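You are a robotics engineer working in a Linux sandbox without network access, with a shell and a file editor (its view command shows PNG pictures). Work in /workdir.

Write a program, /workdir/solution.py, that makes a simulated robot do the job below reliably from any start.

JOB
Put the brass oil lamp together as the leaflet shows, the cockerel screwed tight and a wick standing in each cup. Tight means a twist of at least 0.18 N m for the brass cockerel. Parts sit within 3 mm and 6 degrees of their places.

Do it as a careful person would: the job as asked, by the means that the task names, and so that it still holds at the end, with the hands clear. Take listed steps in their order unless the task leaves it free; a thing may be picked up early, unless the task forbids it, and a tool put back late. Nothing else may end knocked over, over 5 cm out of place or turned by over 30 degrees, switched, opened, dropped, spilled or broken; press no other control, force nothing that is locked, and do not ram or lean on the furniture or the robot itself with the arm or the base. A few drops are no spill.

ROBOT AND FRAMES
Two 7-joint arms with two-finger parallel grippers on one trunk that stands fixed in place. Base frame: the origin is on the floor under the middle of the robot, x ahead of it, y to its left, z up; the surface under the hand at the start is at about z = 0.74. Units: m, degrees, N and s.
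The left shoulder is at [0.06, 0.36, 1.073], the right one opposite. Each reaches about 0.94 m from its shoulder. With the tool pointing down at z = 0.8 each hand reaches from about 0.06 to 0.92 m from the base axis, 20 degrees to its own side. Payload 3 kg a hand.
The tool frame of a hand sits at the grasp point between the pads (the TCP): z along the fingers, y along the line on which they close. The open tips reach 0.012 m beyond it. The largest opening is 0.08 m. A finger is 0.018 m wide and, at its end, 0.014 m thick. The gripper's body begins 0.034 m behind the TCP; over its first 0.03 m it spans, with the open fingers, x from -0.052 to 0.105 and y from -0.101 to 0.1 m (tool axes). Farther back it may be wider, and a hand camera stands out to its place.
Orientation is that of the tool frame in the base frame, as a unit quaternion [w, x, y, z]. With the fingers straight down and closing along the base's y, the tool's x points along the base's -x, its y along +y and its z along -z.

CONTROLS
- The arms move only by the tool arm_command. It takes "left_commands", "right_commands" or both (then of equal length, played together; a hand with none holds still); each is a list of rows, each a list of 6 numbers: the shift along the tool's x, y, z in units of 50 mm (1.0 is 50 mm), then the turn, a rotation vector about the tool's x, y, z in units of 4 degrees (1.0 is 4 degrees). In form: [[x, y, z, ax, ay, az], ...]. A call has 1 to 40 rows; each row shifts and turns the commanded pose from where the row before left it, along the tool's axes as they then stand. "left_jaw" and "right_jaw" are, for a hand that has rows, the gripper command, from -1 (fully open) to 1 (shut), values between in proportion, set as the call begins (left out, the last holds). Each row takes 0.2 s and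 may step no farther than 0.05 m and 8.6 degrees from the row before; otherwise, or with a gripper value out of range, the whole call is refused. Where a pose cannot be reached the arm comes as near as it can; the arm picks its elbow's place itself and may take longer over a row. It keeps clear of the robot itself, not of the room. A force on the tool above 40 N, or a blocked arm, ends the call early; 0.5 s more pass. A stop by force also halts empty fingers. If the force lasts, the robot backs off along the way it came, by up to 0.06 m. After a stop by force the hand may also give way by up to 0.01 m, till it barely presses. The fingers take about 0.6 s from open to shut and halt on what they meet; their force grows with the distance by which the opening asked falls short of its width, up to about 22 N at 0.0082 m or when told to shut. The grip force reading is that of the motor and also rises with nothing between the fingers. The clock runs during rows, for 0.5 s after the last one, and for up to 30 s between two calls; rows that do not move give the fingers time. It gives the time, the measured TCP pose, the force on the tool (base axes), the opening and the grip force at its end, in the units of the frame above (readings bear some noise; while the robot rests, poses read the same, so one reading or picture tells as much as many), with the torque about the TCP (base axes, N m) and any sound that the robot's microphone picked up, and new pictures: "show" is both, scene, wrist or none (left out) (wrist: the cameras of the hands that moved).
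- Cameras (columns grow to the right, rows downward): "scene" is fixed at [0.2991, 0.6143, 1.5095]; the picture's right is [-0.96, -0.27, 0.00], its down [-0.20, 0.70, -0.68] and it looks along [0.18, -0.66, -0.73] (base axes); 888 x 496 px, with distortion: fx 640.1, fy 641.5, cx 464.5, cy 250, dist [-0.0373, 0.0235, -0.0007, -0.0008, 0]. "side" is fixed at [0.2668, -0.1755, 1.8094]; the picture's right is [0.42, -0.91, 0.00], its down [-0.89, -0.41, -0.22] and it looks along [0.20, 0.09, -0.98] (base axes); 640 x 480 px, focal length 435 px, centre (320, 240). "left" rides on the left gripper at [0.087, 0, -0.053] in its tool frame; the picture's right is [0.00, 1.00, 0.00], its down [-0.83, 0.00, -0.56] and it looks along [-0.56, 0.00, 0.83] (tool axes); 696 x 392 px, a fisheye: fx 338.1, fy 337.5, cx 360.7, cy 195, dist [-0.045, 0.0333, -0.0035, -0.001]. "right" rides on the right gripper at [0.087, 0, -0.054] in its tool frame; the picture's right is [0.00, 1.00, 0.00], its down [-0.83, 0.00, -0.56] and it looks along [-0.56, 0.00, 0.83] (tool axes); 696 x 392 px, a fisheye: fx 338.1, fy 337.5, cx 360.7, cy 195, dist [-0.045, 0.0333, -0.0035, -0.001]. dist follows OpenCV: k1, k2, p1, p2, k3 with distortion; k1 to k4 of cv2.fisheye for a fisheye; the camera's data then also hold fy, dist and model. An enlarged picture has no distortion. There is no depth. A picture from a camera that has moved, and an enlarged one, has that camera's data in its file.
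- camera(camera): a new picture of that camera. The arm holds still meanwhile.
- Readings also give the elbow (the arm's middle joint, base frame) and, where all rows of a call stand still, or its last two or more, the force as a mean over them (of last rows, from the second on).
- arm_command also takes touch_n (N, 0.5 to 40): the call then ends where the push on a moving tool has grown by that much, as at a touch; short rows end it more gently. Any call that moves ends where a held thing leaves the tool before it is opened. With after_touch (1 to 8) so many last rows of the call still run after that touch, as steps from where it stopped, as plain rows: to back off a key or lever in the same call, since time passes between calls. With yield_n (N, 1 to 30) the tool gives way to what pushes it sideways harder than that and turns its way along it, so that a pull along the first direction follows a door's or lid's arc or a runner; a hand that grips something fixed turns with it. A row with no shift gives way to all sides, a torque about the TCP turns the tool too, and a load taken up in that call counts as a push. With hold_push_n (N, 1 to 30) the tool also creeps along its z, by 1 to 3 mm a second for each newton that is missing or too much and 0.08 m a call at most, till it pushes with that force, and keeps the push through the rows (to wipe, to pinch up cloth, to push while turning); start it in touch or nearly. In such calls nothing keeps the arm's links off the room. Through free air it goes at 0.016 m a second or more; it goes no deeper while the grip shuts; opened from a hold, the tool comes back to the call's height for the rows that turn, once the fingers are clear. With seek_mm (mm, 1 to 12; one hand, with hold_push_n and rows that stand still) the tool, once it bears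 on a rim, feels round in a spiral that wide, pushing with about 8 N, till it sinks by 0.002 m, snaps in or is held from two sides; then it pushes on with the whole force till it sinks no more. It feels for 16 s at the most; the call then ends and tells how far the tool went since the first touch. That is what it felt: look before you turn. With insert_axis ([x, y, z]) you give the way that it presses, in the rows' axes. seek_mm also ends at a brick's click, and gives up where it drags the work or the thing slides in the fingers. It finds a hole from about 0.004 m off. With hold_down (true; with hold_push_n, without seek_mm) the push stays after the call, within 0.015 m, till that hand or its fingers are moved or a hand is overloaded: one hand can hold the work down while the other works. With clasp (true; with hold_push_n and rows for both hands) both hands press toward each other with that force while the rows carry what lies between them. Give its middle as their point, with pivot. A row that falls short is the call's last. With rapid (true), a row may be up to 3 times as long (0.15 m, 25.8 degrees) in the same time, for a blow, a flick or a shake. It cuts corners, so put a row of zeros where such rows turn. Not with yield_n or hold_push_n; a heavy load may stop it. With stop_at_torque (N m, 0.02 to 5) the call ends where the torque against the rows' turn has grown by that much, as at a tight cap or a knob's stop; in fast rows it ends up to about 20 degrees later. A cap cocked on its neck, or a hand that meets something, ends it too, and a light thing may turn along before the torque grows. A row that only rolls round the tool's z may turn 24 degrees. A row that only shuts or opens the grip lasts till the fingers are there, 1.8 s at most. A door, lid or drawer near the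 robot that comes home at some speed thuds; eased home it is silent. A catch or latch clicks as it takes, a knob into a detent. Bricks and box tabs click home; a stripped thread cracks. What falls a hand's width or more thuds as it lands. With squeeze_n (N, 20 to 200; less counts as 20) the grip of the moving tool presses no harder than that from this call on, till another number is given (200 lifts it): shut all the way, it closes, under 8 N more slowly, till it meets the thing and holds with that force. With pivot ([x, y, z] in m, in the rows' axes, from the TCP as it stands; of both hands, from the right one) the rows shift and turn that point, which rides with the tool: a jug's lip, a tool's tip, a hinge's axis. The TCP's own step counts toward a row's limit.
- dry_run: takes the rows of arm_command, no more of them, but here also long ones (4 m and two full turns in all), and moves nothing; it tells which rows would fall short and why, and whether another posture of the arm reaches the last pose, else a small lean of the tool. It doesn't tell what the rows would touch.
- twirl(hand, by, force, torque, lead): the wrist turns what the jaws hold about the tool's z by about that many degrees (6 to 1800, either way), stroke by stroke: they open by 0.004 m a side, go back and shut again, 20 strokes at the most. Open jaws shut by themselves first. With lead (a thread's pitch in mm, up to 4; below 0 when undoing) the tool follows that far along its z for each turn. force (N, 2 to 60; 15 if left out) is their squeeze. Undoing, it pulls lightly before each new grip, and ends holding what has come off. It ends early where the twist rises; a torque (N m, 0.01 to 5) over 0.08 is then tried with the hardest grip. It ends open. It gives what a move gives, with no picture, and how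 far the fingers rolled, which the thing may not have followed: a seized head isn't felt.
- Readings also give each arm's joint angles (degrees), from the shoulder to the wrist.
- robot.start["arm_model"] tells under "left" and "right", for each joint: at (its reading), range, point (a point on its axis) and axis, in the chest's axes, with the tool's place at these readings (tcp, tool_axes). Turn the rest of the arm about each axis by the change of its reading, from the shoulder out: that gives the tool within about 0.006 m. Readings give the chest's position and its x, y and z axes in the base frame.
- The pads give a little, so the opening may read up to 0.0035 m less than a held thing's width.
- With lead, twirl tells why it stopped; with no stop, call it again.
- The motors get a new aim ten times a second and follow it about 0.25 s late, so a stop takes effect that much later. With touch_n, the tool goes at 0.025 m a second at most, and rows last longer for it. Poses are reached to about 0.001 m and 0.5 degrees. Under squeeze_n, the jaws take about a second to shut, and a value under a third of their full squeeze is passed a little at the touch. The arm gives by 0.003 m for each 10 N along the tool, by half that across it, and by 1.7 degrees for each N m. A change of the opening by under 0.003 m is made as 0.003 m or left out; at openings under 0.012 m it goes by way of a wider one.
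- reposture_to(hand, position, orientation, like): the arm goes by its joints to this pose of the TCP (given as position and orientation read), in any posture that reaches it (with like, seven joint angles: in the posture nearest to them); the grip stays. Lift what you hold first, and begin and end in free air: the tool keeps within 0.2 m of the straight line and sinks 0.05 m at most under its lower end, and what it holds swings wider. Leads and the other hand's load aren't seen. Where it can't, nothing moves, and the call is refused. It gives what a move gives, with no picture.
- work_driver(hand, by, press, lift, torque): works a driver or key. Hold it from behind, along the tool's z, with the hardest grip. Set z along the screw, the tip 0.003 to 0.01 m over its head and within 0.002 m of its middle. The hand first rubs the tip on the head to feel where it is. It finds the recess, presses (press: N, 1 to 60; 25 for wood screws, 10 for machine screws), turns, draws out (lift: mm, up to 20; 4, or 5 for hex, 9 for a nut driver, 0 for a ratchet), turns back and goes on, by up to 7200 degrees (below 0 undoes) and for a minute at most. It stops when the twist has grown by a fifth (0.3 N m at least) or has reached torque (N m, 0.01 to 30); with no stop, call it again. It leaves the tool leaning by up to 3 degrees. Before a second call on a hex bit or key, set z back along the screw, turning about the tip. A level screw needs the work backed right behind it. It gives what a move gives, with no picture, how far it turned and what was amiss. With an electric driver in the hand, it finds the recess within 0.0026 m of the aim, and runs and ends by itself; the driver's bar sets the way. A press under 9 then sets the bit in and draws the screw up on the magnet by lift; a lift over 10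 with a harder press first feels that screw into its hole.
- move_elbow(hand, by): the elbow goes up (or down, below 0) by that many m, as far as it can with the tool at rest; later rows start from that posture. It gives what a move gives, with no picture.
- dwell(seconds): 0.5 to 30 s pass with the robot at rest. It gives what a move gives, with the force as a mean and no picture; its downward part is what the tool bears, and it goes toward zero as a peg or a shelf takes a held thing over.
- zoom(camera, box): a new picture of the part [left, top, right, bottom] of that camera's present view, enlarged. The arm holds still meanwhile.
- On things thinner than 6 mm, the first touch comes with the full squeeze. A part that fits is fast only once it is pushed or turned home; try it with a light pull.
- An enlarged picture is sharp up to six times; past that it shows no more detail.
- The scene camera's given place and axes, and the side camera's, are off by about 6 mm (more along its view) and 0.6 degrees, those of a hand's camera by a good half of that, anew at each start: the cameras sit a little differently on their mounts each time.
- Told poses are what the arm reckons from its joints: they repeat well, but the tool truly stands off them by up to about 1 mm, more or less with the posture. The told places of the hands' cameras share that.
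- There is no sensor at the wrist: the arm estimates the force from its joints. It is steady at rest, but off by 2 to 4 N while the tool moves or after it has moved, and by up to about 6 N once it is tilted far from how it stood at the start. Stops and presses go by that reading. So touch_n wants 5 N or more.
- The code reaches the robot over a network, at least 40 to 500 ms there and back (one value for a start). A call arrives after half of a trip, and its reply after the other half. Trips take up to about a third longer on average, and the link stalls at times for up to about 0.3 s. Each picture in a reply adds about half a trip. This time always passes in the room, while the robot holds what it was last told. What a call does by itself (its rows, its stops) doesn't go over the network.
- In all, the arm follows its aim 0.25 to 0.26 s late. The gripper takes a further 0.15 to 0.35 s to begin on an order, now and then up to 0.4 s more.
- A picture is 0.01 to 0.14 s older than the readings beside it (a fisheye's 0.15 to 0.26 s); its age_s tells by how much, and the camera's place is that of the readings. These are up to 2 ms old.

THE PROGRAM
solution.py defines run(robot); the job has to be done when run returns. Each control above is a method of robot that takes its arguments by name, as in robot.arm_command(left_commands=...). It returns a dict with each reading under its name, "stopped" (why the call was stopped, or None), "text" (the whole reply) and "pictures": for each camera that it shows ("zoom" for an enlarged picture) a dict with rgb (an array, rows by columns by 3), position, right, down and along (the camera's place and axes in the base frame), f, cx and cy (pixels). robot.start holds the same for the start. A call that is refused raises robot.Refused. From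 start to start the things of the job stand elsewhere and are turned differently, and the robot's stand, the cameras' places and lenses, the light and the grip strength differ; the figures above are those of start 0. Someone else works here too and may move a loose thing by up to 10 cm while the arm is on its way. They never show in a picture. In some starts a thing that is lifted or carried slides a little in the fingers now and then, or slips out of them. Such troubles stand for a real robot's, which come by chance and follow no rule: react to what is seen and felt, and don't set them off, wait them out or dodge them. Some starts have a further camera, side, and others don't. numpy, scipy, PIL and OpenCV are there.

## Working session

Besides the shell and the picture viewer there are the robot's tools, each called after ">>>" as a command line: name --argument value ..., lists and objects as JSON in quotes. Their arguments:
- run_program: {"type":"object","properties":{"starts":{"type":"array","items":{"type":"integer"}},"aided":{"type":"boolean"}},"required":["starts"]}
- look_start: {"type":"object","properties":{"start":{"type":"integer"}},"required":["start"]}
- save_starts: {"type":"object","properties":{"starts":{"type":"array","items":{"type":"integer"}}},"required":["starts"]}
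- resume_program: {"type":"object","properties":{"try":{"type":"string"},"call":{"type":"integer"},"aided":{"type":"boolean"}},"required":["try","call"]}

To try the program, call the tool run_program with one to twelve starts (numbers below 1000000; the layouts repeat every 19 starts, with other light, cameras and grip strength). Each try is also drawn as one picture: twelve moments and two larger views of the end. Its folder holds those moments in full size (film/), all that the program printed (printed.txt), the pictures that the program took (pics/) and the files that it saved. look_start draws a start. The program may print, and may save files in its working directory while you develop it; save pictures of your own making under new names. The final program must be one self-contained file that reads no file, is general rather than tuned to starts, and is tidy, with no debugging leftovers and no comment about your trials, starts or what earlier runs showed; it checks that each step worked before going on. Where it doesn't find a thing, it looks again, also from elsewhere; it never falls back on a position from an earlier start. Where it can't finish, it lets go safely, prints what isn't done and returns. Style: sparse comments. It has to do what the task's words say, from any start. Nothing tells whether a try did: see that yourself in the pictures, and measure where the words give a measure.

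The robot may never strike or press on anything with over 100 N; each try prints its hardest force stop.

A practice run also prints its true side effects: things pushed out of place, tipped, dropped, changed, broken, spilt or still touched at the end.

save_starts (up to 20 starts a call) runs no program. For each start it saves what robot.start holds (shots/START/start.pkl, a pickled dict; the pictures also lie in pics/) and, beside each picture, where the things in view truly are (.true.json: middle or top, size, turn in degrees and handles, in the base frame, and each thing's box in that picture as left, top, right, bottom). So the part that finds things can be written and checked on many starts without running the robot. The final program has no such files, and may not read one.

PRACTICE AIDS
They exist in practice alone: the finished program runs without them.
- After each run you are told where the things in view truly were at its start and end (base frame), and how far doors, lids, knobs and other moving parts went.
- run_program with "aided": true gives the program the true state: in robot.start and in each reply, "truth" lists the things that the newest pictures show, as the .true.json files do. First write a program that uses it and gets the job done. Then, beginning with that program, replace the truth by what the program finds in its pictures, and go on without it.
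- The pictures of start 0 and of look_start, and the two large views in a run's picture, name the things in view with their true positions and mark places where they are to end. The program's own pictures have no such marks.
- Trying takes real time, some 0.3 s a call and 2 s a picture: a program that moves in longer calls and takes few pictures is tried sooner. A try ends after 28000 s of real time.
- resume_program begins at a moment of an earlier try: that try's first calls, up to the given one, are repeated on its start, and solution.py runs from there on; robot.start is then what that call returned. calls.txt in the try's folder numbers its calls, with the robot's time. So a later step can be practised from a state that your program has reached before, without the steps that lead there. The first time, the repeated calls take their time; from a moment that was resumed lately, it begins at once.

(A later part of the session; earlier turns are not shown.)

```bash
cd /workdir; cat src/g_plan.py; cat src/i_handling.py
```

```text
# ---------------------------------------------------------------- planning

STACK = {"foot": 0.0, "bulbous stem": 0.050, "crown": 0.106, "ribbed stem": 0.128, "cockerel": 0.170}
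PLACES = [(kind, frame(height * UP)) for kind, height in STACK.items()] + [
    (kind, shifted(ring, height * UP)) for kind, height in (("cup", 0.105), ("wick", 0.116)) for ring in RINGS]
FOOT, BULB, CROWN, RIB, COCKEREL = range(5)
ROD_TIP = TABLE + HEIGHT["foot"]
ROD_GRIP_FLOOR = ROD_TIP - 0.031

# Where along its axis a part is taken, and how wide it is there.
HOLD = {"foot": (0.157, 0.008), "bulbous stem": (0.0545, 0.0265), "crown": (0.020, 0.0265),
        "ribbed stem": (0.033, 0.0265), "cockerel": (0.050, 0.008), "cup": (0.019, 0.0428), "wick": (0.032, 0.005)}
FALLEN_HOLD = {"bulbous stem": (0.024, 0.043), "ribbed stem": (0.029, 0.0265), "cockerel": (0.007, 0.0295),
               "cup": (0.0185, 0.0428), "wick": (0.024, 0.005)}
FALLEN_TILTS = [(48, 0), (-28, 180), (56, 0), (38, 0), (0, 0), (0, 180), (24, 0), (24, 180), (44, 180)]
LEAST_EASE, FAIR_EASE = 0.1, 0.45
RIGHTS_ITSELF = 28
OVER_ARMS = 0.008
ALL_ROUND = range(0, 360, 15)


def grips_on(kind, tilts):
    """Poses of the tool in the frame of a part that stands."""
    return [tool_at(HOLD[kind][0] * UP, yaw, tilt) for tilt in tilts for yaw in ((0, 24, 48) if kind == "crown" else [0])]


# Cups and wicks go in with the hand leaning off the cockerel.
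FITTING_GRIPS = {kind: grips_on(kind, [0]) for kind in STACK} | {
    "foot": grips_on("foot", (0, 15, -15)), "cup": grips_on("cup", (-18, -24, -29)),
    "wick": grips_on("wick", (-24, -18, -30))}


def width_of(part):
    return (FALLEN_HOLD if part.fallen else HOLD).get(part.kind, HOLD[part.kind])[1]


def opening_for(part):
    return width_of(part) + (0.022 if part.fallen or part.kind in ("foot", "cockerel") else 0.016)


def any_grips(part):
    """All grips on a loose part. On a fallen one, those that lean farthest toward its top come first."""
    if not part.fallen and part.kind == "crown":
        return [shifted(tool, max(OVER_ARMS - lowest(tool), 0) * UP) for tool in grips_on("crown", (0, -14, -24, 30))]
    if not part.fallen:
        return grips_on(part.kind, [0, -18, 18, -28, 32, 44] + [54] * (part.kind == "wick"))
    tools = []
    for tilt, yaw in FALLEN_TILTS if part.kind in FALLEN_HOLD else []:
        tool = drawn_back(tool_at(carry(part.rest, FALLEN_HOLD[part.kind][0] * UP), yaw, tilt), 0.004)
        tools.append(shifted(tool, max(0.002 - lowest(tool), 0) * UP))
    skin = skin_of(placed(SHAPES[part.kind], part.rest))
    return [inv(part.rest) @ tool for tool in tools if off_hand(skin, tool, opening_for(part), 0.002) >= 1]


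def most_upright(kind, grip):
    """How a part in this grip rests when it is set as near upright as the table leaves room for the hand."""
    tips = sorted(np.radians(np.arange(-180, 180, 3)), key=abs)
    rests = (settled(kind, twist([0, 0, 0, *grip[:3, 1] * tip])) for tip in tips)
    return next(rest for rest in rests if lowest(rest @ grip) > 0.0025)


def bearer(place):
    return place - len(RINGS) if PLACES[place][0] == "wick" else CROWN


class Lamp:
    def __init__(self, pose):
        self.pose, self.fitted, self.off_centre = pose, {FOOT}, set()
        self.beak, self.thread_left, self.tight = 0.0, 0.0, False

    def part(self, place):
        kind, own = PLACES[place]
        if place == COCKEREL:
            own = own @ frame(max(self.thread_left, 0) * UP, z=self.beak)
        return Part(kind, self.pose @ own)

    def shape(self, but=None):
        return [piece for place in self.fitted - {but} for piece in self.part(place).shape]

    def finished(self, but=()):
        """All that will stand there, with the cockerel facing every way."""
        parts = [self.part(place) for place in range(len(PLACES)) if place not in but]
        parts += [Part("cockerel", self.part(COCKEREL).pose @ frame(z=yaw)) for yaw in range(24, 360, 24)]
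        return [piece for part in parts for piece in part.shape]

    def open_places(self):
        """The places of the leaflet's next step."""
        waiting = [place for place in range(len(PLACES)) if place not in self.fitted]
        return [place for place in waiting if PLACES[place][0] == PLACES[waiting[0]][0]]


class Station:
    """Where a part is taken up or let go, the yaws that the tool may have against it there, and what stands near."""

    def __init__(self, part, room, things, yaws=None, sweep=0, place=None):
        self.part, self.sweep, self.place = part, sweep, place
        self.yaws = yaws or range(0, 360, 360 if part.lying else SYMMETRY.get(part.kind, 15))
        at, things = part.pose[:3, 3], skin_of(things)
        self.skin, self.fixed = (points[(norm(points - at, axis=1) < 0.33) & (points[:, 2] > at[2] - 0.03)]
                                 for points in (thinned(things, 0.003), room.points))
        tall = np.vstack([things, room.points])
        self.tall = thinned(tall[(norm(tall - at, axis=1) < 0.5) & (tall[:, 2] > at[2] + 0.04)], 0.02)
        self.stances = {}

    def tool(self, grip, yaw):
        return self.part.pose @ frame(z=yaw) @ self.part.rest @ grip

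    def eases(self, hand, tool):
        hover, _ = approach(tool)
        for pose in (tool, drawn_back(hover, -0.045), hover, None):
            pose = shifted(hover, (overhead(hand, hover) - hover)[:3, 3] / 2) if pose is None else pose
            posture = Posture(hand, pose)
            yield min(posture.roll_spare / 45, (STRETCH[1] - posture.stretch) / 0.03, (posture.stretch - STRETCH[0]) / 0.06)
            yield off_hand(self.skin, pose, opening_for(self.part), 0.015)
            yield off_hand(self.fixed, pose, opening_for(self.part), 0.025)
            yield posture.clearance(self.tall) / 0.03


def thinned(points, cell):
    return points[np.unique(np.floor(points / cell) @ (1e8, 1e4, 1), return_index=True)[1]]


def station_on(lamp, place, room):
    part = lamp.part(place)
    if part.kind not in STACK:
        things = lamp.finished(but=range(len(STACK) + place % len(RINGS), len(PLACES), len(RINGS)))
        return Station(part, room, things, range(135, 226, 15), place=place)
    part.pose[2, 3] = max(part.pose[2, 3], ROD_GRIP_FLOOR - HOLD[part.kind][0])
    if part.kind == "cockerel":
        return Station(part, room, [], ALL_ROUND, 180, place)
    return Station(part, room, [], place=place)


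def approach(tool):
    """The poses from which the hand looks at a station, and from which it goes straight down to it."""
    above = shifted(tool, 0.015 * UP)
    return drawn_back(above, 0.085), above


@dataclass
class Way:
    ease: float
    hand: str
    source: Station
    take: np.ndarray
    goal: Station
    leave: np.ndarray


class Planner:
    def __init__(self):
        self.room, self.barred = None, []

    def ease(self, hand, station, tool, floor=0.0):
        """The least reach and clearance on the way to the tool's pose; 1 is plenty, `floor` or less counts as 0."""
        if any(hand == other and (np.array(mismatch(tool, pose)) < (0.012, 5)).all() for other, pose in self.barred):
            return 0.0
        least = 1.0
        for value in station.eases(hand, tool):
            least = min(least, value)
            if least <= floor:
                return 0.0
        return least

    def stance(self, hand, station, grip):
        """The easiest pose of the tool at the station, with its ease."""
        key = hand, grip.tobytes()
        if key not in station.stances:
            best = 0.0, None
            if norm((station.part.pose[:3, 3] - SHOULDER[hand])[:2]) < 0.93:
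                for yaw in sorted(station.yaws, key=lambda y: -Posture(hand, station.tool(grip, y)).roll_spare):
                    floor = max(best[0], LEAST_EASE)
                    ease = 1.0
                    for back in range(0, station.sweep + 1, 45):
                        ease = ease and min(ease, self.ease(hand, station, station.tool(grip, yaw - back), floor))
                    if ease > best[0]:
                        best = ease, station.tool(grip, yaw)
                    if ease >= 1:
                        break
            station.stances[key] = best
        return station.stances[key]

    def access(self, station, grips):
        """For each hand, the ease of its best grip."""
        return [max((self.stance(hand, station, grip)[0] for grip in grips), default=0) for hand in HANDS]

    def way(self, source, goal, grips):
        ways = []
        for hand, (rank, grip) in itertools.product(HANDS, enumerate(grips)):
            first, take = self.stance(hand, source, grip)
            second, leave = self.stance(hand, goal, grip) if first else (0, None)
            if second:
                ease = (min(first, second) + 0.2 * max(first, second)) * 0.95 ** rank
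                ways.append(Way(ease, hand, source, take, goal, leave))
        return max(ways, key=lambda way: way.ease, default=None)

    def best_way(self, sources, goals):
        """The easiest of the ways that together serve the most goals."""
        ways = [[self.way(source, goal, FITTING_GRIPS[goal.part.kind]) for goal in goals] for source in sources]
        worth = np.array([[1 + way.ease if way else 0 for way in row] for row in ways])
        row, col = max(zip(*linear_sum_assignment(worth, maximize=True)), key=lambda pair: worth[pair])
        return ways[row][col]

    def lamp_at(self, point, wanted):
        """The lamp at the point with its crown turned for the best access; None if none has the wanted ease."""
        best = wanted, None
        for heading in range(0, 72, 12):
            lamp, eases = Lamp(frame(point, z=heading)), []
            for place in sorted(range(COCKEREL, len(PLACES)), key=lambda p: -lamp.part(p).pose[0, 3]):
                eases.append(self.access(station_on(lamp, place, self.room), FITTING_GRIPS[PLACES[place][0]]))
                if max(eases[-1]) < wanted:
                    break
            else:
                worth = min(map(max, eases)) + 0.2 * np.mean([sum(both) for both in eases])
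                best = max(best, (worth, lamp), key=lambda pair: pair[0])
        return best[1]

    def spots(self, radius, step):
        """Points of the table with that much room about them."""
        grid = [np.array([x, y, TABLE]) for x in np.arange(0.3, 0.8, step) for y in np.arange(-0.42, 0.43, step)]
        return [spot for spot in grid if self.room.on_table(spot, radius)]

    def clearance(self, start, end):
        """How far a stretch of line on the table keeps from what else stands there."""
        return off_line(self.room.points[:, :2], start[:2], end[:2]).min(initial=1.0)


# ---------------------------------------------------------------- taking and setting down

PITCH, THREAD = 0.00125, 0.0076
STOP_TORQUE, TIGHT_TORQUE, PRIED = 0.32, 0.5, 0.0015


def seated(tool, held, point):
    """The tool moved so that what it holds stands upright at the point."""
    if lean(tool @ held) > 3:
        tool = twist([0, 0, 0, *unit(np.cross((tool @ held)[:3, 2], UP)) * np.radians(lean(tool @ held))]) @ tool
    return shifted(tool, point - (tool @ held)[:3, 3])


class Handler:
    def __init__(self, arms, bench):
        self.arms, self.bench, self.planner = arms, bench, bench.planner
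        self.slack = []  # torque readings while the cockerel still turns freely

    def grasp(self, hand, part, tool):
        arms, above = self.arms, approach(tool)[1]
        arms.go(hand, above)
        if not self.bench.still_there(hand, part):
            raise Setback(f"the {part.kind} has moved")
        if not arms.reach(hand, above, tool):
            raise Setback(f"something is in the way of the {part.kind}")
        arms.jaws(hand, 0)
        if abs(arms.gap(hand) - width_of(part)) > 0.003:
            raise Setback(f"the fingers did not close on the {part.kind}")

    def release(self, hand):
        arms = self.arms
        arms.jaws(hand, arms.gap(hand) + 0.018)
        arms.loads.pop(hand, None)
        arms.go(hand, *approach(arms.tool(hand))[::-1])

    def take(self, way):
        """Lifts the part; False if it stands so far from the plan that it needs a new one."""
        arms, hand, part = self.arms, way.hand, way.source.part
        arms.travel(hand, approach(way.take)[0], opening_for(part))
        seen = self.bench.sight_loose(hand, part)
        turn = wrap(bearing((inv(part.pose) @ seen.pose)[:, 0]), 360 if part.lying else SYMMETRY.get(part.kind, 360))
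        tool = frame(seen.pose[:3, 3], z=turn) @ shifted(way.take, -part.pose[:3, 3])
        as_planned = seen.rest is part.rest and abs(turn) < 25
        part.pose, part.rest = seen.pose, seen.rest
        ease, planned_ease = (self.planner.ease(hand, way.source, pose) for pose in (tool, way.take))
        if not as_planned or ease < 0.5 * planned_ease:
            return False
        self.grasp(hand, part, tool)
        arms.loads[hand] = Part(part.kind, inv(arms.tool(hand)) @ part.pose @ part.rest)
        self.bench.loose.remove(part)
        arms.go(hand, *approach(tool)[::-1])
        self.check_grip(hand)
        return True

    def check_grip(self, hand):
        if self.arms.gap(hand) < 0.002:
            raise Setback(f"the {self.arms.loads[hand].kind} has slipped out")

    def sight_load(self, hand):
        """Sees how far the load has slid down between the pads, or else swung or twisted; False if it cannot tell."""
        self.check_grip(hand)
        arms, load = self.arms, self.arms.loads[hand]
        view = arms.zoom(hand, placed(load.shape, arms.tool(hand)), 0.01)
        tool, shape = arms.tool(hand), SHAPES[load.kind]
        screens = placed(fingers(arms.gap(hand)), tool)
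        slid, score = locate(view, shape, lambda x: shifted(tool @ frame((0, x[1], 0)) @ load.pose, x[0] * UP),
                             (0.005, 0.001), [np.arange(-0.014, 0.003, 0.001), span(0.001, 0.001)], screens)
        fits = [locate(view, shape, lambda x: tool @ frame((x[0], x[3], x[1]), y=x[2]) @ inv(tool) @ slid,
                       (0.005, 0.005, 8, 0.001), [span(0.007, 0.001)] * 2 + [span(18, 3)], screens)]
        if max(score, fits[0][1]) < 0.55:
            fits.append(locate(view, shape, lambda x: tool @ frame(x[:2:-1], z=x[0], y=x[1], x=x[2]) @ load.pose,
                               [8] * 3 + [0.005] * 3, [span(15, 3)] * 3 + [np.arange(0, 0.012, 0.003)], screens, 1.5))
        other, other_score = max(fits, key=lambda fit: fit[1])
        if max(score, other_score) < SEEN:
            return False
        # A small shift along the line of sight is within the camera's error.
        moved = other_score > score + 0.15 and (score < 0.3 or (np.array(mismatch(slid, other)) > (0.0035, 3.5)).any())
        load.pose = inv(tool) @ (other if moved else slid)
        return True

    def lower(self, hand, tool, clear, within, seek=False):
        """Straight down to the pose from that high over it; with `seek` it feels for the hole at a touch."""
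        arms, above, kind = self.arms, shifted(tool, clear * UP), self.arms.loads[hand].kind
        arms.go(hand, above)
        arrived = arms.reach(hand, above, tool, within=within)
        if not arrived and seek:
            arms.play({hand: [STILL]}, hold_push_n=8, seek_mm=4, insert_axis=(-UP @ arms.tool(hand)[:3, :3]).tolist())
            left = arms.tool(hand)[2, 3] - tool[2, 3]
            arrived = left < within or arms.reach(hand, shifted(arms.tool(hand), -left * UP), within=within)
        self.check_grip(hand)
        if not arrived:
            arms.go(hand, shifted(arms.tool(hand), (above - arms.tool(hand))[2, 3] * UP))
            raise Setback(f"the {kind} does not go down")

    def stand(self, hand, leave):
        """Lowers the load on the table and lets go."""
        arms, load = self.arms, self.arms.loads[hand]
        arms.travel(hand, approach(leave)[0])
        planned, known = lean(leave @ load.pose), self.sight_load(hand)
        if lean(leave @ load.pose) > max(planned + 6, 12):
            raise Setback(f"the {load.kind} has swung in the fingers")
        bottom = min(corners_of(placed(load.shape, leave))[:, 2].min(), lowest(leave) - 0.001)
        self.lower(hand, shifted(leave, (TABLE + 0.0005 - bottom) * UP), 0.02, 0.005 if known else 0.018)
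        pose = arms.tool(hand) @ load.pose
        self.release(hand)
        self.bench.loose.append(Part(load.kind, frame((*pose[:2, 3], TABLE), z=bearing(pose[:, 0]))))

    def fit(self, hand, goal, leave):
        """Puts the load in its place on the lamp."""
        arms, bench, load = self.arms, self.bench, self.arms.loads[hand]
        arms.travel(hand, approach(leave)[0])
        if not self.sight_load(hand):
            raise Setback(f"the {load.kind} has shifted in the fingers")
        point = bench.seat(hand, goal) + 0.0005 * UP
        if goal.place == COCKEREL:
            point[2] = TABLE + STACK["cockerel"] + THREAD
        tool = seated(leave, load.pose, point)
        if load.kind in STACK:
            tool[2, 3] = max(tool[2, 3], ROD_GRIP_FLOOR)
        if self.planner.ease(hand, goal, tool) < 0.3 * self.planner.ease(hand, goal, leave):
            raise Setback(f"the {load.kind} hangs too far askew")
        if load.kind in STACK:
            self.lower(hand, tool, ROD_TIP + 0.004 - (tool @ load.pose)[2, 3], 0.002, seek=True)
        else:
            self.lower(hand, tool, 0.015, 0.007 if load.kind == "cup" else 0.003)
        bench.lamp.fitted.add(goal.place)
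        if goal.place == COCKEREL:
            bench.lamp.tight, bench.lamp.thread_left = False, THREAD
            del arms.loads[hand]
            self.screw(hand, Posture(hand, leave).yaw, 1)
        self.release(hand)
        bench.confirm(hand, goal.place)

    def centre_wick(self, hand, place, leave):
        """Lifts a wick that stands off the middle of its cup, and sets it right."""
        arms, bench = self.arms, self.bench
        planned = bench.lamp.part(place).pose
        arms.travel(hand, approach(leave)[0], opening_for(bench.lamp.part(place)))
        bench.judge(place, None)
        wick = bench.examine(hand, place)
        if wick is None:
            raise Setback("the wick is not as it was seen")
        take, leave = (shifted(leave, (part.pose - planned)[:3, 3]) for part in (wick, bench.lamp.part(place)))
        self.grasp(hand, wick, take)
        arms.go(hand, shifted(take, 0.003 * UP))
        arms.reach(hand, shifted(leave, 0.003 * UP), shifted(leave, 0.0005 * UP))
        self.release(hand)
        bench.confirm(hand, place)

    def screw_on(self, hand, place, leave):
        """Takes the cockerel on the rod anew, after a fresh look, for some more turns."""
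        arms, bench, first_yaw = self.arms, self.bench, Posture(hand, leave).yaw
        arms.travel(hand, approach(leave)[0], 0.07)
        if not (bench.judge(place, bench.examine(hand, place)) and bench.fit_lamp(hand, 0.005, AS_IT_IS)):
            raise Setback("the cockerel is not as it was seen")
        yaw = first_yaw + 4 - (first_yaw + 4 - bearing(bench.lamp.part(place).pose[:, 0])) % 180
        arms.go(hand, *approach(self.on_cockerel(yaw)))
        if not arms.reach(hand, self.on_cockerel(yaw)):
            raise Setback("something is in the way of the cockerel")
        arms.jaws(hand, 0)
        self.screw(hand, first_yaw, 6)
        self.release(hand)
        bench.confirm(hand, place)
        if bench.lamp.tight:
            bench.sight_lamp()

    def on_cockerel(self, yaw):
        return tool_at(self.bench.lamp.part(COCKEREL).pose[:3, 3] + HOLD["cockerel"][0] * UP, yaw)

    def screw(self, hand, first_yaw, strokes):
        """Up to that many half turns about the rod, with a new grip for each."""
        arms, lamp = self.arms, self.bench.lamp
        for stroke in range(strokes):
            if stroke:
                regrip = self.on_cockerel(yaw_of(arms.tool(hand)) + 180)
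                arms.jaws(hand, 0.07)
                arms.play({hand: [[0, 0, 0, 0, 0, -5]] * 9})
                arms.go(hand, regrip)
                arms.jaws(hand, 0)
            if abs(arms.gap(hand) - HOLD["cockerel"][1]) > 0.004:
                raise Setback("the fingers lost the cockerel")
            options = {"hold_push_n": 5} if stroke == 0 or lamp.thread_left > THREAD - PITCH else {}
            for _ in range(6):
                left = Posture(hand, arms.tool(hand)).yaw - first_yaw + 180
                if left < 8:
                    break
                pace = 8 if lamp.thread_left > PITCH * 0.75 else 4
                if self.turn(hand, left, pace, stop_at_torque=STOP_TORQUE, **options):
                    self.slack.append(arms.torque(hand))
                elif self.tighten(hand):
                    lamp.tight, lamp.thread_left = True, 0.0
                    return
        if lamp.thread_left < -1.5 * THREAD:
            lamp.thread_left = THREAD
            raise Setback("the cockerel does not come tight")

    def turn(self, hand, degrees, pace, **options):
        arms, lamp = self.arms, self.bench.lamp
        start, axis = arms.tool(hand), lamp.pose[:3, 3]
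        poses = [frame(axis - turn / 360 * PITCH * UP, z=-turn) @ shifted(start, -axis)
                 for turn in np.linspace(0, degrees, int(np.ceil(degrees / pace)) + 1)]
        through = arms.play({hand: rows_through(poses)}, **options)
        lamp.thread_left -= (Posture(hand, start).yaw - Posture(hand, arms.tool(hand)).yaw) / 360 * PITCH
        return through

    def tighten(self, hand):
        """Turns on in small steps; True once the twist is well over the slack one, or pries the jaws apart."""
        arms, slack = self.arms, np.median(self.slack or [0.15])
        for _ in range(10):
            if not self.turn(hand, 2.5, 1.25):
                raise Setback(arms.now["stopped"])
            if arms.torque(hand) - slack > TIGHT_TORQUE or arms.gap(hand) > HOLD["cockerel"][1] + PRIED:
                return True
        return False

    def move_foot(self, hand, take, spot):
        """Carries the foot by its rod, just clear of the table."""
        arms, bench = self.arms, self.bench
        planned = bench.lamp.pose[:3, 3].copy()
        arms.travel(hand, approach(take)[0], opening_for(bench.lamp.part(FOOT)))
        if not bench.fit_lamp(hand, 0.008, AS_IT_IS):
            raise Setback("the foot has moved")
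        take, leave = shifted(take, bench.lamp.pose[:3, 3] - planned), shifted(take, spot - planned)
        self.grasp(hand, bench.lamp.part(FOOT), take)
        arms.go(hand, shifted(take, 0.012 * UP))
        arrived = arms.reach(hand, shifted(leave, 0.008 * UP), within=0.005, touch=15)
        arms.reach(hand, shifted(arms.tool(hand), (take - arms.tool(hand))[2, 3] * UP))
        bench.lamp.pose[:2, 3] += (arms.tool(hand) - take)[:2, 3]
        self.release(hand)
        if not (arrived and bench.fit_lamp(hand, 0.008, AS_IT_IS)):
            raise Setback("the foot did not get to its place")

    def withdraw(self):
        """Opens hands that carry nothing and brings both up."""
        arms = self.arms
        for hand in HANDS:
            if arms.gap(hand) < 0.002:
                arms.loads.pop(hand, None)
            if hand not in arms.loads and arms.gap(hand) < 0.065:
                arms.jaws(hand, arms.gap(hand) + 0.014)
            if arms.tool(hand)[2, 3] < LOOKOUT - 0.005:
                hover, above = approach(arms.tool(hand))
                arms.play({hand: arms.rows(hand, [above, hover, overhead(hand, hover)])})
```

```bash
cd /workdir; cat src/j_job.py; cat src/f_arms.py
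```

```text
# ---------------------------------------------------------------- the job

class Job:
    def __init__(self, robot):
        self.arms = Arms(robot)
        self.bench = Bench(self.arms)
        self.planner = self.bench.planner
        self.handler = Handler(self.arms, self.bench)
        self.sited, self.set_aside, self.tried = False, False, None

    def station(self, part, lamp_shape, without=(), yaws=None):
        others = [piece for other in self.bench.loose if other not in (part, *without) for piece in other.shape]
        return Station(part, self.planner.room, others + lamp_shape, yaws)

    def access(self, part, lamp_shape, without=()):
        return max(self.planner.access(self.station(part, lamp_shape, without), any_grips(part)))

    def goals(self, kind, lamp):
        return [station_on(lamp, place, self.planner.room) for place in range(len(PLACES))
                if PLACES[place][0] == kind and place not in lamp.fitted]

    def free_spots(self, part, site):
        """Points of the table where the part could stand, away from the lamp's way to its site; the best come first."""
        planner, spots = self.planner, []
        here, there = self.bench.lamp.pose[:3, 3], site.pose[:3, 3]
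        for spot in planner.spots(part.radius + 0.02, 0.03):
            room = min(off_line(spot, here, there)[0] - 0.11, planner.clearance(spot, spot) - 0.03,
                       *[norm(spot - p.pose[:3, 3]) - p.radius for p in self.bench.loose if p is not part])
            if room - part.radius > 0.02:
                spots.append((norm(spot[:2] - (0.45, 0)) - 2 * min(room - part.radius, 0.05), spot))
        return [spot for _, spot in sorted(spots, key=lambda pair: pair[0])]

    def resting(self, part, spot, rest=UPRIGHT, yaws=ALL_ROUND):
        return self.station(Part(part.kind, frame(spot), rest), self.bench.lamp.shape(), [part], yaws)

    def way_aside(self, part, site):
        """A way to a spot from which the part can later be fitted, with the lesser ease of the two moves."""
        if part.fallen:
            return self.way_up(part, site)
        source, goals, grips = self.station(part, self.bench.lamp.shape()), self.goals(part.kind, site), any_grips(part)
        limit = min(max(self.planner.access(source, grips)), 0.8)
        standing_then = site.finished() if part.kind not in ("bulbous stem", "crown") else site.shape()
        best = None
        for spot in self.free_spots(part, site)[:40 * (limit > 0)]:
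            later = self.station(Part(part.kind, frame(spot)), standing_then, [part], ALL_ROUND)
            onward = [way.ease if (way := self.planner.way(later, goal, FITTING_GRIPS[part.kind])) else 0 for goal in goals]
            way = max(onward) and self.planner.way(source, self.resting(part, spot), grips)
            if way:
                way.ease = min(way.ease, (max(onward) + np.mean(onward)) / 2)
                best = way if best is None or way.ease > best.ease else best
                if best.ease >= limit:
                    break
        return best

    def way_up(self, part, site):
        """A way that stands a fallen part up or turns it well over; failing that, one to where there is room for it."""
        planner, source, grips = self.planner, self.station(part, self.bench.lamp.shape()), any_grips(part)
        turning = [grip for grip in grips
                   if lean(most_upright(part.kind, grip)) < max(RIGHTS_ITSELF, lean(part.rest) - 78)]
        spots = self.free_spots(part, site)[:25]
        for grip, spot in itertools.product([g for g in turning if max(planner.access(source, [g])) > 0.25], spots):
            way = planner.way(source, self.resting(part, spot, most_upright(part.kind, grip)), [grip])
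            if way and way.ease > 0.4:
                return way
        for spot in spots if turning else []:
            later = self.resting(part, spot, part.rest)
            yaws = [yaw for yaw in ALL_ROUND
                    if any(planner.ease(hand, later, later.tool(turning[0], yaw), 0.6) for hand in HANDS)]
            way = yaws and planner.way(source, self.resting(part, spot, part.rest, yaws), grips)
            if way:
                return way

    def within_reach(self, hand, station, tool):
        sweep = [tool @ frame(z=turn) for turn in range(60, station.sweep + 1, 60)]
        if self.arms.reaches(hand, [approach(tool)[0], tool, *sweep]):
            return True
        self.planner.barred.append((hand, tool))
        return False

    def follow(self, way):
        """Carries a part along the way; False if the plan has to be made again first."""
        if not (self.within_reach(way.hand, way.source, way.take) and self.within_reach(way.hand, way.goal, way.leave)):
            return False
        self.tried = way.hand, way.take
        if not self.handler.take(way):
            return False
        self.tried = way.hand, way.leave
        if way.goal.place is None:
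            self.handler.stand(way.hand, way.leave)
        else:
            self.handler.fit(way.hand, way.goal, way.leave)
        self.tried = None
        if way.source.part.fallen:
            self.bench.take_stock()
        return True

    def site_at(self, spot, wanted, leaving):
        """The lamp at the spot, if it can be built there and its rod leaves the parts near it within reach."""
        site = self.planner.lamp_at(spot, wanted)
        near = [p for p in self.bench.loose if p not in leaving and norm(p.pose[:3, 3] - spot) < 0.22]
        if site and all(self.access(p, site.shape(), leaving) >= min(wanted, 0.7 * self.access(p, [])) for p in near):
            return site

    def choose_site(self):
        """Leaves the foot where it is if the lamp can be built there, else clears a way and moves it."""
        bench, planner = self.bench, self.planner
        here = bench.lamp.pose[:3, 3].copy()
        site = self.site_at(here, 0.3, [])
        if site:
            bench.lamp.pose[:3, :3], self.sited = site.pose[:3, :3], True
            return

        def in_way(spot):
            return [p for p in bench.loose if off_line(p.pose[:3, 3], here, spot)[0] < RADIUS["foot"] + p.radius + 0.012]

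        spots = [spot for spot in planner.spots(0.08, 0.03)
                 if planner.clearance(spot, spot) > 0.17 and planner.clearance(here, spot) > 0.07
                 and max(norm((spot - shoulder)[:2]) for shoulder in SHOULDER.values()) < 0.74 and spot[0] > 0.4]
        for spot in sorted(spots, key=lambda s: norm(s - here) + sum(0.05 + p.radius for p in in_way(s)))[:25]:
            site = self.site_at(spot, 0.55, in_way(spot))
            grip = site and self.foot_grip(spot)
            if grip and all(self.access(p, bench.lamp.shape()) for p in in_way(spot)):
                for part in in_way(spot):
                    self.clear_away(part, site)
                self.tried = grip
                self.handler.move_foot(*grip, spot)
                bench.lamp.pose[:3, :3], self.sited = site.pose[:3, :3], True
                return
        site = planner.lamp_at(here, LEAST_EASE)
        if site is None:
            raise Setback("there is no room to build the lamp")
        bench.lamp.pose[:3, :3], self.sited = site.pose[:3, :3], True

    def foot_grip(self, spot):
        foot = self.bench.lamp.part(FOOT)
        source, goal = self.station(foot, []), self.station(Part("foot", frame(spot)), [])
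        grips = []
        for hand, grip in itertools.product(HANDS, FITTING_GRIPS["foot"]):
            ease, take = self.planner.stance(hand, source, grip)
            if ease:
                grips.append((min(ease, self.planner.ease(hand, goal, shifted(take, spot - foot.pose[:3, 3]))), hand, take))
        ease, *grip = max(grips, key=lambda entry: entry[0], default=(0,))
        return grip if ease > FAIR_EASE else None

    def clear_away(self, part, site):
        for _ in range(6):
            way = self.way_aside(part, site)
            if way is None:
                break
            if self.follow(way):
                return
        raise Setback(f"the {part.kind} cannot be moved out of the way")

    def make_room(self):
        """Moves the parts that the crown would put out of reach."""
        lamp = self.bench.lamp
        for part in [p for p in self.bench.loose if p.kind != "crown" and apart(p.pose, lamp.pose) < 0.25]:
            later = self.access(part, lamp.finished())
            if later < FAIR_EASE and (way := self.way_aside(part, lamp)) and way.ease > 1.3 * later:
                self.clear_away(part, lamp)
        self.set_aside = True

    def fit_next(self):
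        lamp = self.bench.lamp
        kind = PLACES[lamp.open_places()[0]][0]
        parts = [part for part in self.bench.loose if part.kind == kind]
        if not parts:
            raise Setback(f"no {kind} is in sight")
        sources = [self.station(part, lamp.shape()) for part in parts if not part.fallen]
        way = sources and self.planner.best_way(sources, self.goals(kind, lamp))
        for part in parts:
            if not way or way.ease < FAIR_EASE:
                detour = self.way_aside(part, lamp)
                way = detour if detour and (not way or detour.ease > 1.5 * way.ease) else way
        if not way:
            self.planner.barred.clear()
            raise Setback(f"no hand can bring the {kind} to its place")
        self.follow(way)

    def work_on(self, place, action):
        """Brings the hand that suits best to bear on a part that is on the lamp."""
        goal = station_on(self.bench.lamp, place, self.planner.room)
        grips = FITTING_GRIPS[goal.part.kind]
        ease, tool, hand = max(((*self.planner.stance(hand, goal, grip), hand) for grip in grips for hand in HANDS),
                               key=lambda stance: stance[0])
        if not ease:
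            self.planner.barred.clear()
            raise Setback(f"no hand can get at the {goal.part.kind}")
        if self.within_reach(hand, goal, tool):
            self.tried = hand, tool
            action(hand, place, tool)
            self.tried = None

    def set_down(self, hand):
        """Stands what the hand carries on a free spot of the table."""
        load = self.arms.loads[hand]
        grip, part = inv(load.pose), Part(load.kind, frame())
        for spot in self.free_spots(part, self.bench.lamp):
            goal = self.resting(part, spot, most_upright(load.kind, grip))
            ease, leave = self.planner.stance(hand, goal, grip)
            if ease > FAIR_EASE and self.within_reach(hand, goal, leave):
                self.tried = hand, leave
                return self.handler.stand(hand, leave)
        raise Setback(f"there is no room to set the {load.kind} down")

    def inspect(self):
        """Looks the finished lamp over from above; False if a wick needs setting right."""
        bench = self.bench
        hand = next(bench.tour(bench.lamp.pose[:3, 3] + 0.12 * UP, (32, 20)))
        for place in sorted(bench.lamp.fitted)[:-len(RINGS) - 1:-1]:
            bench.confirm(hand, place)
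        return not bench.lamp.off_centre

    def advance(self):
        """Does the next thing; True once the lamp is finished and checked."""
        lamp = self.bench.lamp
        if not self.sited:
            self.choose_site()
        elif lamp.open_places() == [CROWN] and not self.set_aside:
            self.make_room()
        elif COCKEREL in lamp.fitted and not lamp.tight:
            self.work_on(COCKEREL, self.handler.screw_on)
        elif lamp.off_centre:
            self.work_on(min(lamp.off_centre), self.handler.centre_wick)
        elif lamp.open_places():
            self.fit_next()
        else:
            return self.inspect()
        return False

    def attempt(self, step):
        """The step's result, or None after a setback, from which the hands then draw back."""
        self.tried = None
        try:
            return step()
        except (Setback, self.arms.robot.Refused) as setback:
            print(f"Setback: {setback}.")
            self.planner.barred += [self.tried] * bool(self.tried)
            self.handler.withdraw()

    def empty_hands(self):
        for hand in list(self.arms.loads):
            self.set_down(hand)

    def build(self):
        self.empty_hands()
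        self.bench.take_stock()
        if CROWN not in self.bench.lamp.fitted:
            self.sited = self.set_aside = False
        return any(self.advance() for _ in range(80))

    def retire(self):
        self.empty_hands()
        for hand in HANDS:
            self.arms.park(hand)
        return True


def run(robot):
    job = Job(robot)
    done = any(job.attempt(job.build) for _ in range(14))
    any(job.attempt(job.retire) for _ in range(5))
    if not done:
        lamp = job.bench.lamp
        left = [kind for place, (kind, _) in enumerate(PLACES) if place not in lamp.fitted]
        print("Not done:", ", ".join(left + ["tightening"] * (not lamp.tight)) or "the last check")
# ---------------------------------------------------------------- moving and looking

TRAVEL, LOOKOUT = 1.07, 1.045
PARKED = {hand: tool_at((0.36, 0.48 * side, 1.10), 0) for hand, side in SIDE.items()}
STILL = [0.0] * 6


class Setback(Exception):
    """A step did not go as planned."""


def overhead(hand, tool):
    """The tool at travelling height, drawn toward the shoulder as far as the arm needs."""
    high = shifted(tool, max(TRAVEL - tool[2, 3], 0) * UP)
    posture = Posture(hand, high)
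    return shifted(high, 1.05 * min(STRETCH[1] - 0.03 - posture.stretch, 0) * toward(posture.outward))


def leg(hand, start, end):
    """Poses a row apart from start to end, turning the way round that the wrist allows."""
    turn = Posture(hand, end).yaw - Posture(hand, start).yaw
    rest = Rotation.from_matrix((inv(start) @ frame(z=-turn) @ end)[:3, :3]).as_rotvec()
    way = end[:3, 3] - start[:3, 3]
    count = int(max(norm(way) / 0.045, np.hypot(turn, np.degrees(norm(rest))) / 7.8)) + 1
    poses = []
    for share in np.arange(1, count + 1) / count:
        poses.append(frame(z=turn * share) @ start @ twist([0, 0, 0, *(rest * share)]))
        poses[-1][:3, 3] = start[:3, 3] + way * share
    return poses


def route(hand, start, end):
    across = leg(hand, overhead(hand, start), overhead(hand, end))
    return [overhead(hand, pose) for pose in (start, *across[4:-2:5], end)] + [end]


def rows_through(poses):
    steps = [inv(a) @ b for a, b in zip(poses, poses[1:])]
    return [np.r_[step[:3, 3] / 0.05, Rotation.from_matrix(step[:3, :3]).as_rotvec(degrees=True) / 4].tolist()
            for step in steps]


def mismatch(a, b):
    step = inv(a) @ b
    return norm(step[:3, 3]), np.degrees(Rotation.from_matrix(step[:3, :3]).magnitude())


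class Arms:
    def __init__(self, robot):
        self.robot, self.now = robot, robot.start
        self.mount = {hand: np.zeros(6) for hand in HANDS}
        self.camera = {}
        self.loads = {}  # by hand: the part that it carries, in the tool's frame

    def tool(self, hand):
        pose = frame(self.now[f"{hand}_position"])
        pose[:3, :3] = Rotation.from_quat(np.roll(self.now[f"{hand}_orientation"], -1)).as_matrix()
        return pose

    def gap(self, hand):
        return self.now[f"{hand}_finger_gap"]

    def torque(self, hand):
        return self.now[f"{hand}_moment"][2]

    def in_the_way(self, hand):
        """What of its own the hand's camera sees."""
        load = self.loads.get(hand)
        return placed(fingers(self.gap(hand)) + (load.shape if load else []), self.tool(hand))

    def play(self, rows, gap=None, **options):
        """Plays each hand's rows and lets the arms settle; False if something stopped them."""
        count = max(map(len, rows.values())) + 1
        if gap is not None:
            options.update({f"{hand}_jaw": float(np.clip(1 - gap / 0.04, -1, 1)) for hand in rows})
        for first in range(0, count, 40):
            self.now = self.robot.arm_command(**options, **{
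                f"{hand}_commands": (own + [STILL] * count)[:count][first:first + 40] for hand, own in rows.items()})
            if self.now["stopped"]:
                return False
        return True

    def rows(self, hand, stops):
        poses = [self.tool(hand)]
        for stop in stops:
            poses += leg(hand, poses[-1], stop)
        return rows_through(poses)

    def reach(self, hand, *stops, within=0.002, touch=7):
        """Goes slowly through the stops; False if a touch ends that short of the last."""
        return (self.play({hand: self.rows(hand, stops)}, touch_n=touch)
                or mismatch(self.tool(hand), stops[-1])[0] < within)

    def go(self, hand, *stops, **options):
        if not self.play({hand: self.rows(hand, stops)}, **options):
            raise Setback(self.now["stopped"])
        distance, angle = mismatch(self.tool(hand), stops[-1])
        if distance > 0.012 or angle > 4:
            raise Setback(f"the {hand} arm fell short")

    def go_both(self, ends):
        if not self.play({hand: self.rows(hand, route(hand, self.tool(hand), end)) for hand, end in ends.items()}):
            raise Setback(self.now["stopped"])

    def jaws(self, hand, gap):
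        self.play({hand: []}, gap)

    def park(self, hand):
        if apart(self.tool(hand), PARKED[hand]) > 0.02:
            self.go(hand, *route(hand, self.tool(hand), PARKED[hand]))

    def make_way(self, hand):
        self.park(HANDS[hand == "left"])

    def travel(self, hand, end, gap=None):
        self.make_way(hand)
        self.go(hand, *route(hand, self.tool(hand), end)[:-1], gap=gap)
        sideways = toward(Posture(hand, self.tool(hand)).outward + 90)
        if abs((self.now[f"{hand}_elbow"] - SHOULDER[hand]) @ sideways) > 0.06:
            self.now = self.robot.move_elbow(hand=hand, by=0.3)
        self.go(hand, end)

    def reaches(self, hand, stops):
        self.make_way(hand)
        poses = [self.tool(hand), *route(hand, self.tool(hand), stops[0]), *stops[1:]]
        return "fall short" not in self.robot.dry_run(**{f"{hand}_commands": rows_through(poses)})["text"]

    def look(self, hand):
        self.now = self.now | self.robot.camera(camera=hand)
        view = View(self.now["pictures"][hand], self.mount[hand])
        self.camera[hand] = view, inv(self.tool(hand)) @ view.told
        return view

    def eye(self, hand, tool):
        return tool @ self.camera[hand][1] @ twist(self.mount[hand])

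    def zoom(self, hand, shape, margin):
        view, points = self.camera[hand][0], corners_of(shape)
        points = np.vstack([points + margin * toward(side) for side in range(0, 360, 90)])
        pixels = view.lens(carry(inv(self.eye(hand, self.tool(hand))), points))
        size = np.array(view.rgb.shape[1::-1])
        low, high = np.clip([pixels.min(0) - 6, pixels.max(0) + 6], 0, size)
        half = np.clip((high - low).max() / 2, 58, size[1] / 2 - 1)
        middle = np.clip((low + high) / 2, half, size - half)
        box = [int(v) for v in (*(middle - half), *(middle + half))]
        self.now = self.now | self.robot.zoom(camera=hand, box=box)
        return View(self.now["pictures"]["zoom"], self.mount[hand])

    def viewpoints(self, hand, point, tilts):
        """Poses high over the table from which the hand's camera faces the point, in the order of their roll."""
        poses = {}
        for yaw, tilt in itertools.product(range(0, 360, 15), tilts):
            tool = tool_at(LOOKOUT * UP, yaw, tilt)
            way, eye = self.eye(hand, tool)[:3, 2:].T
            tool = shifted(tool, point - eye - way * (point - eye)[2] / way[2])
            posture = Posture(hand, tool)
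            if posture.roll_spare > 20 and STRETCH[0] + 0.06 < posture.stretch < STRETCH[1] - 0.025:
                poses.setdefault(yaw, tool)
        return sorted(poses.values(), key=lambda tool: Posture(hand, tool).yaw)
```

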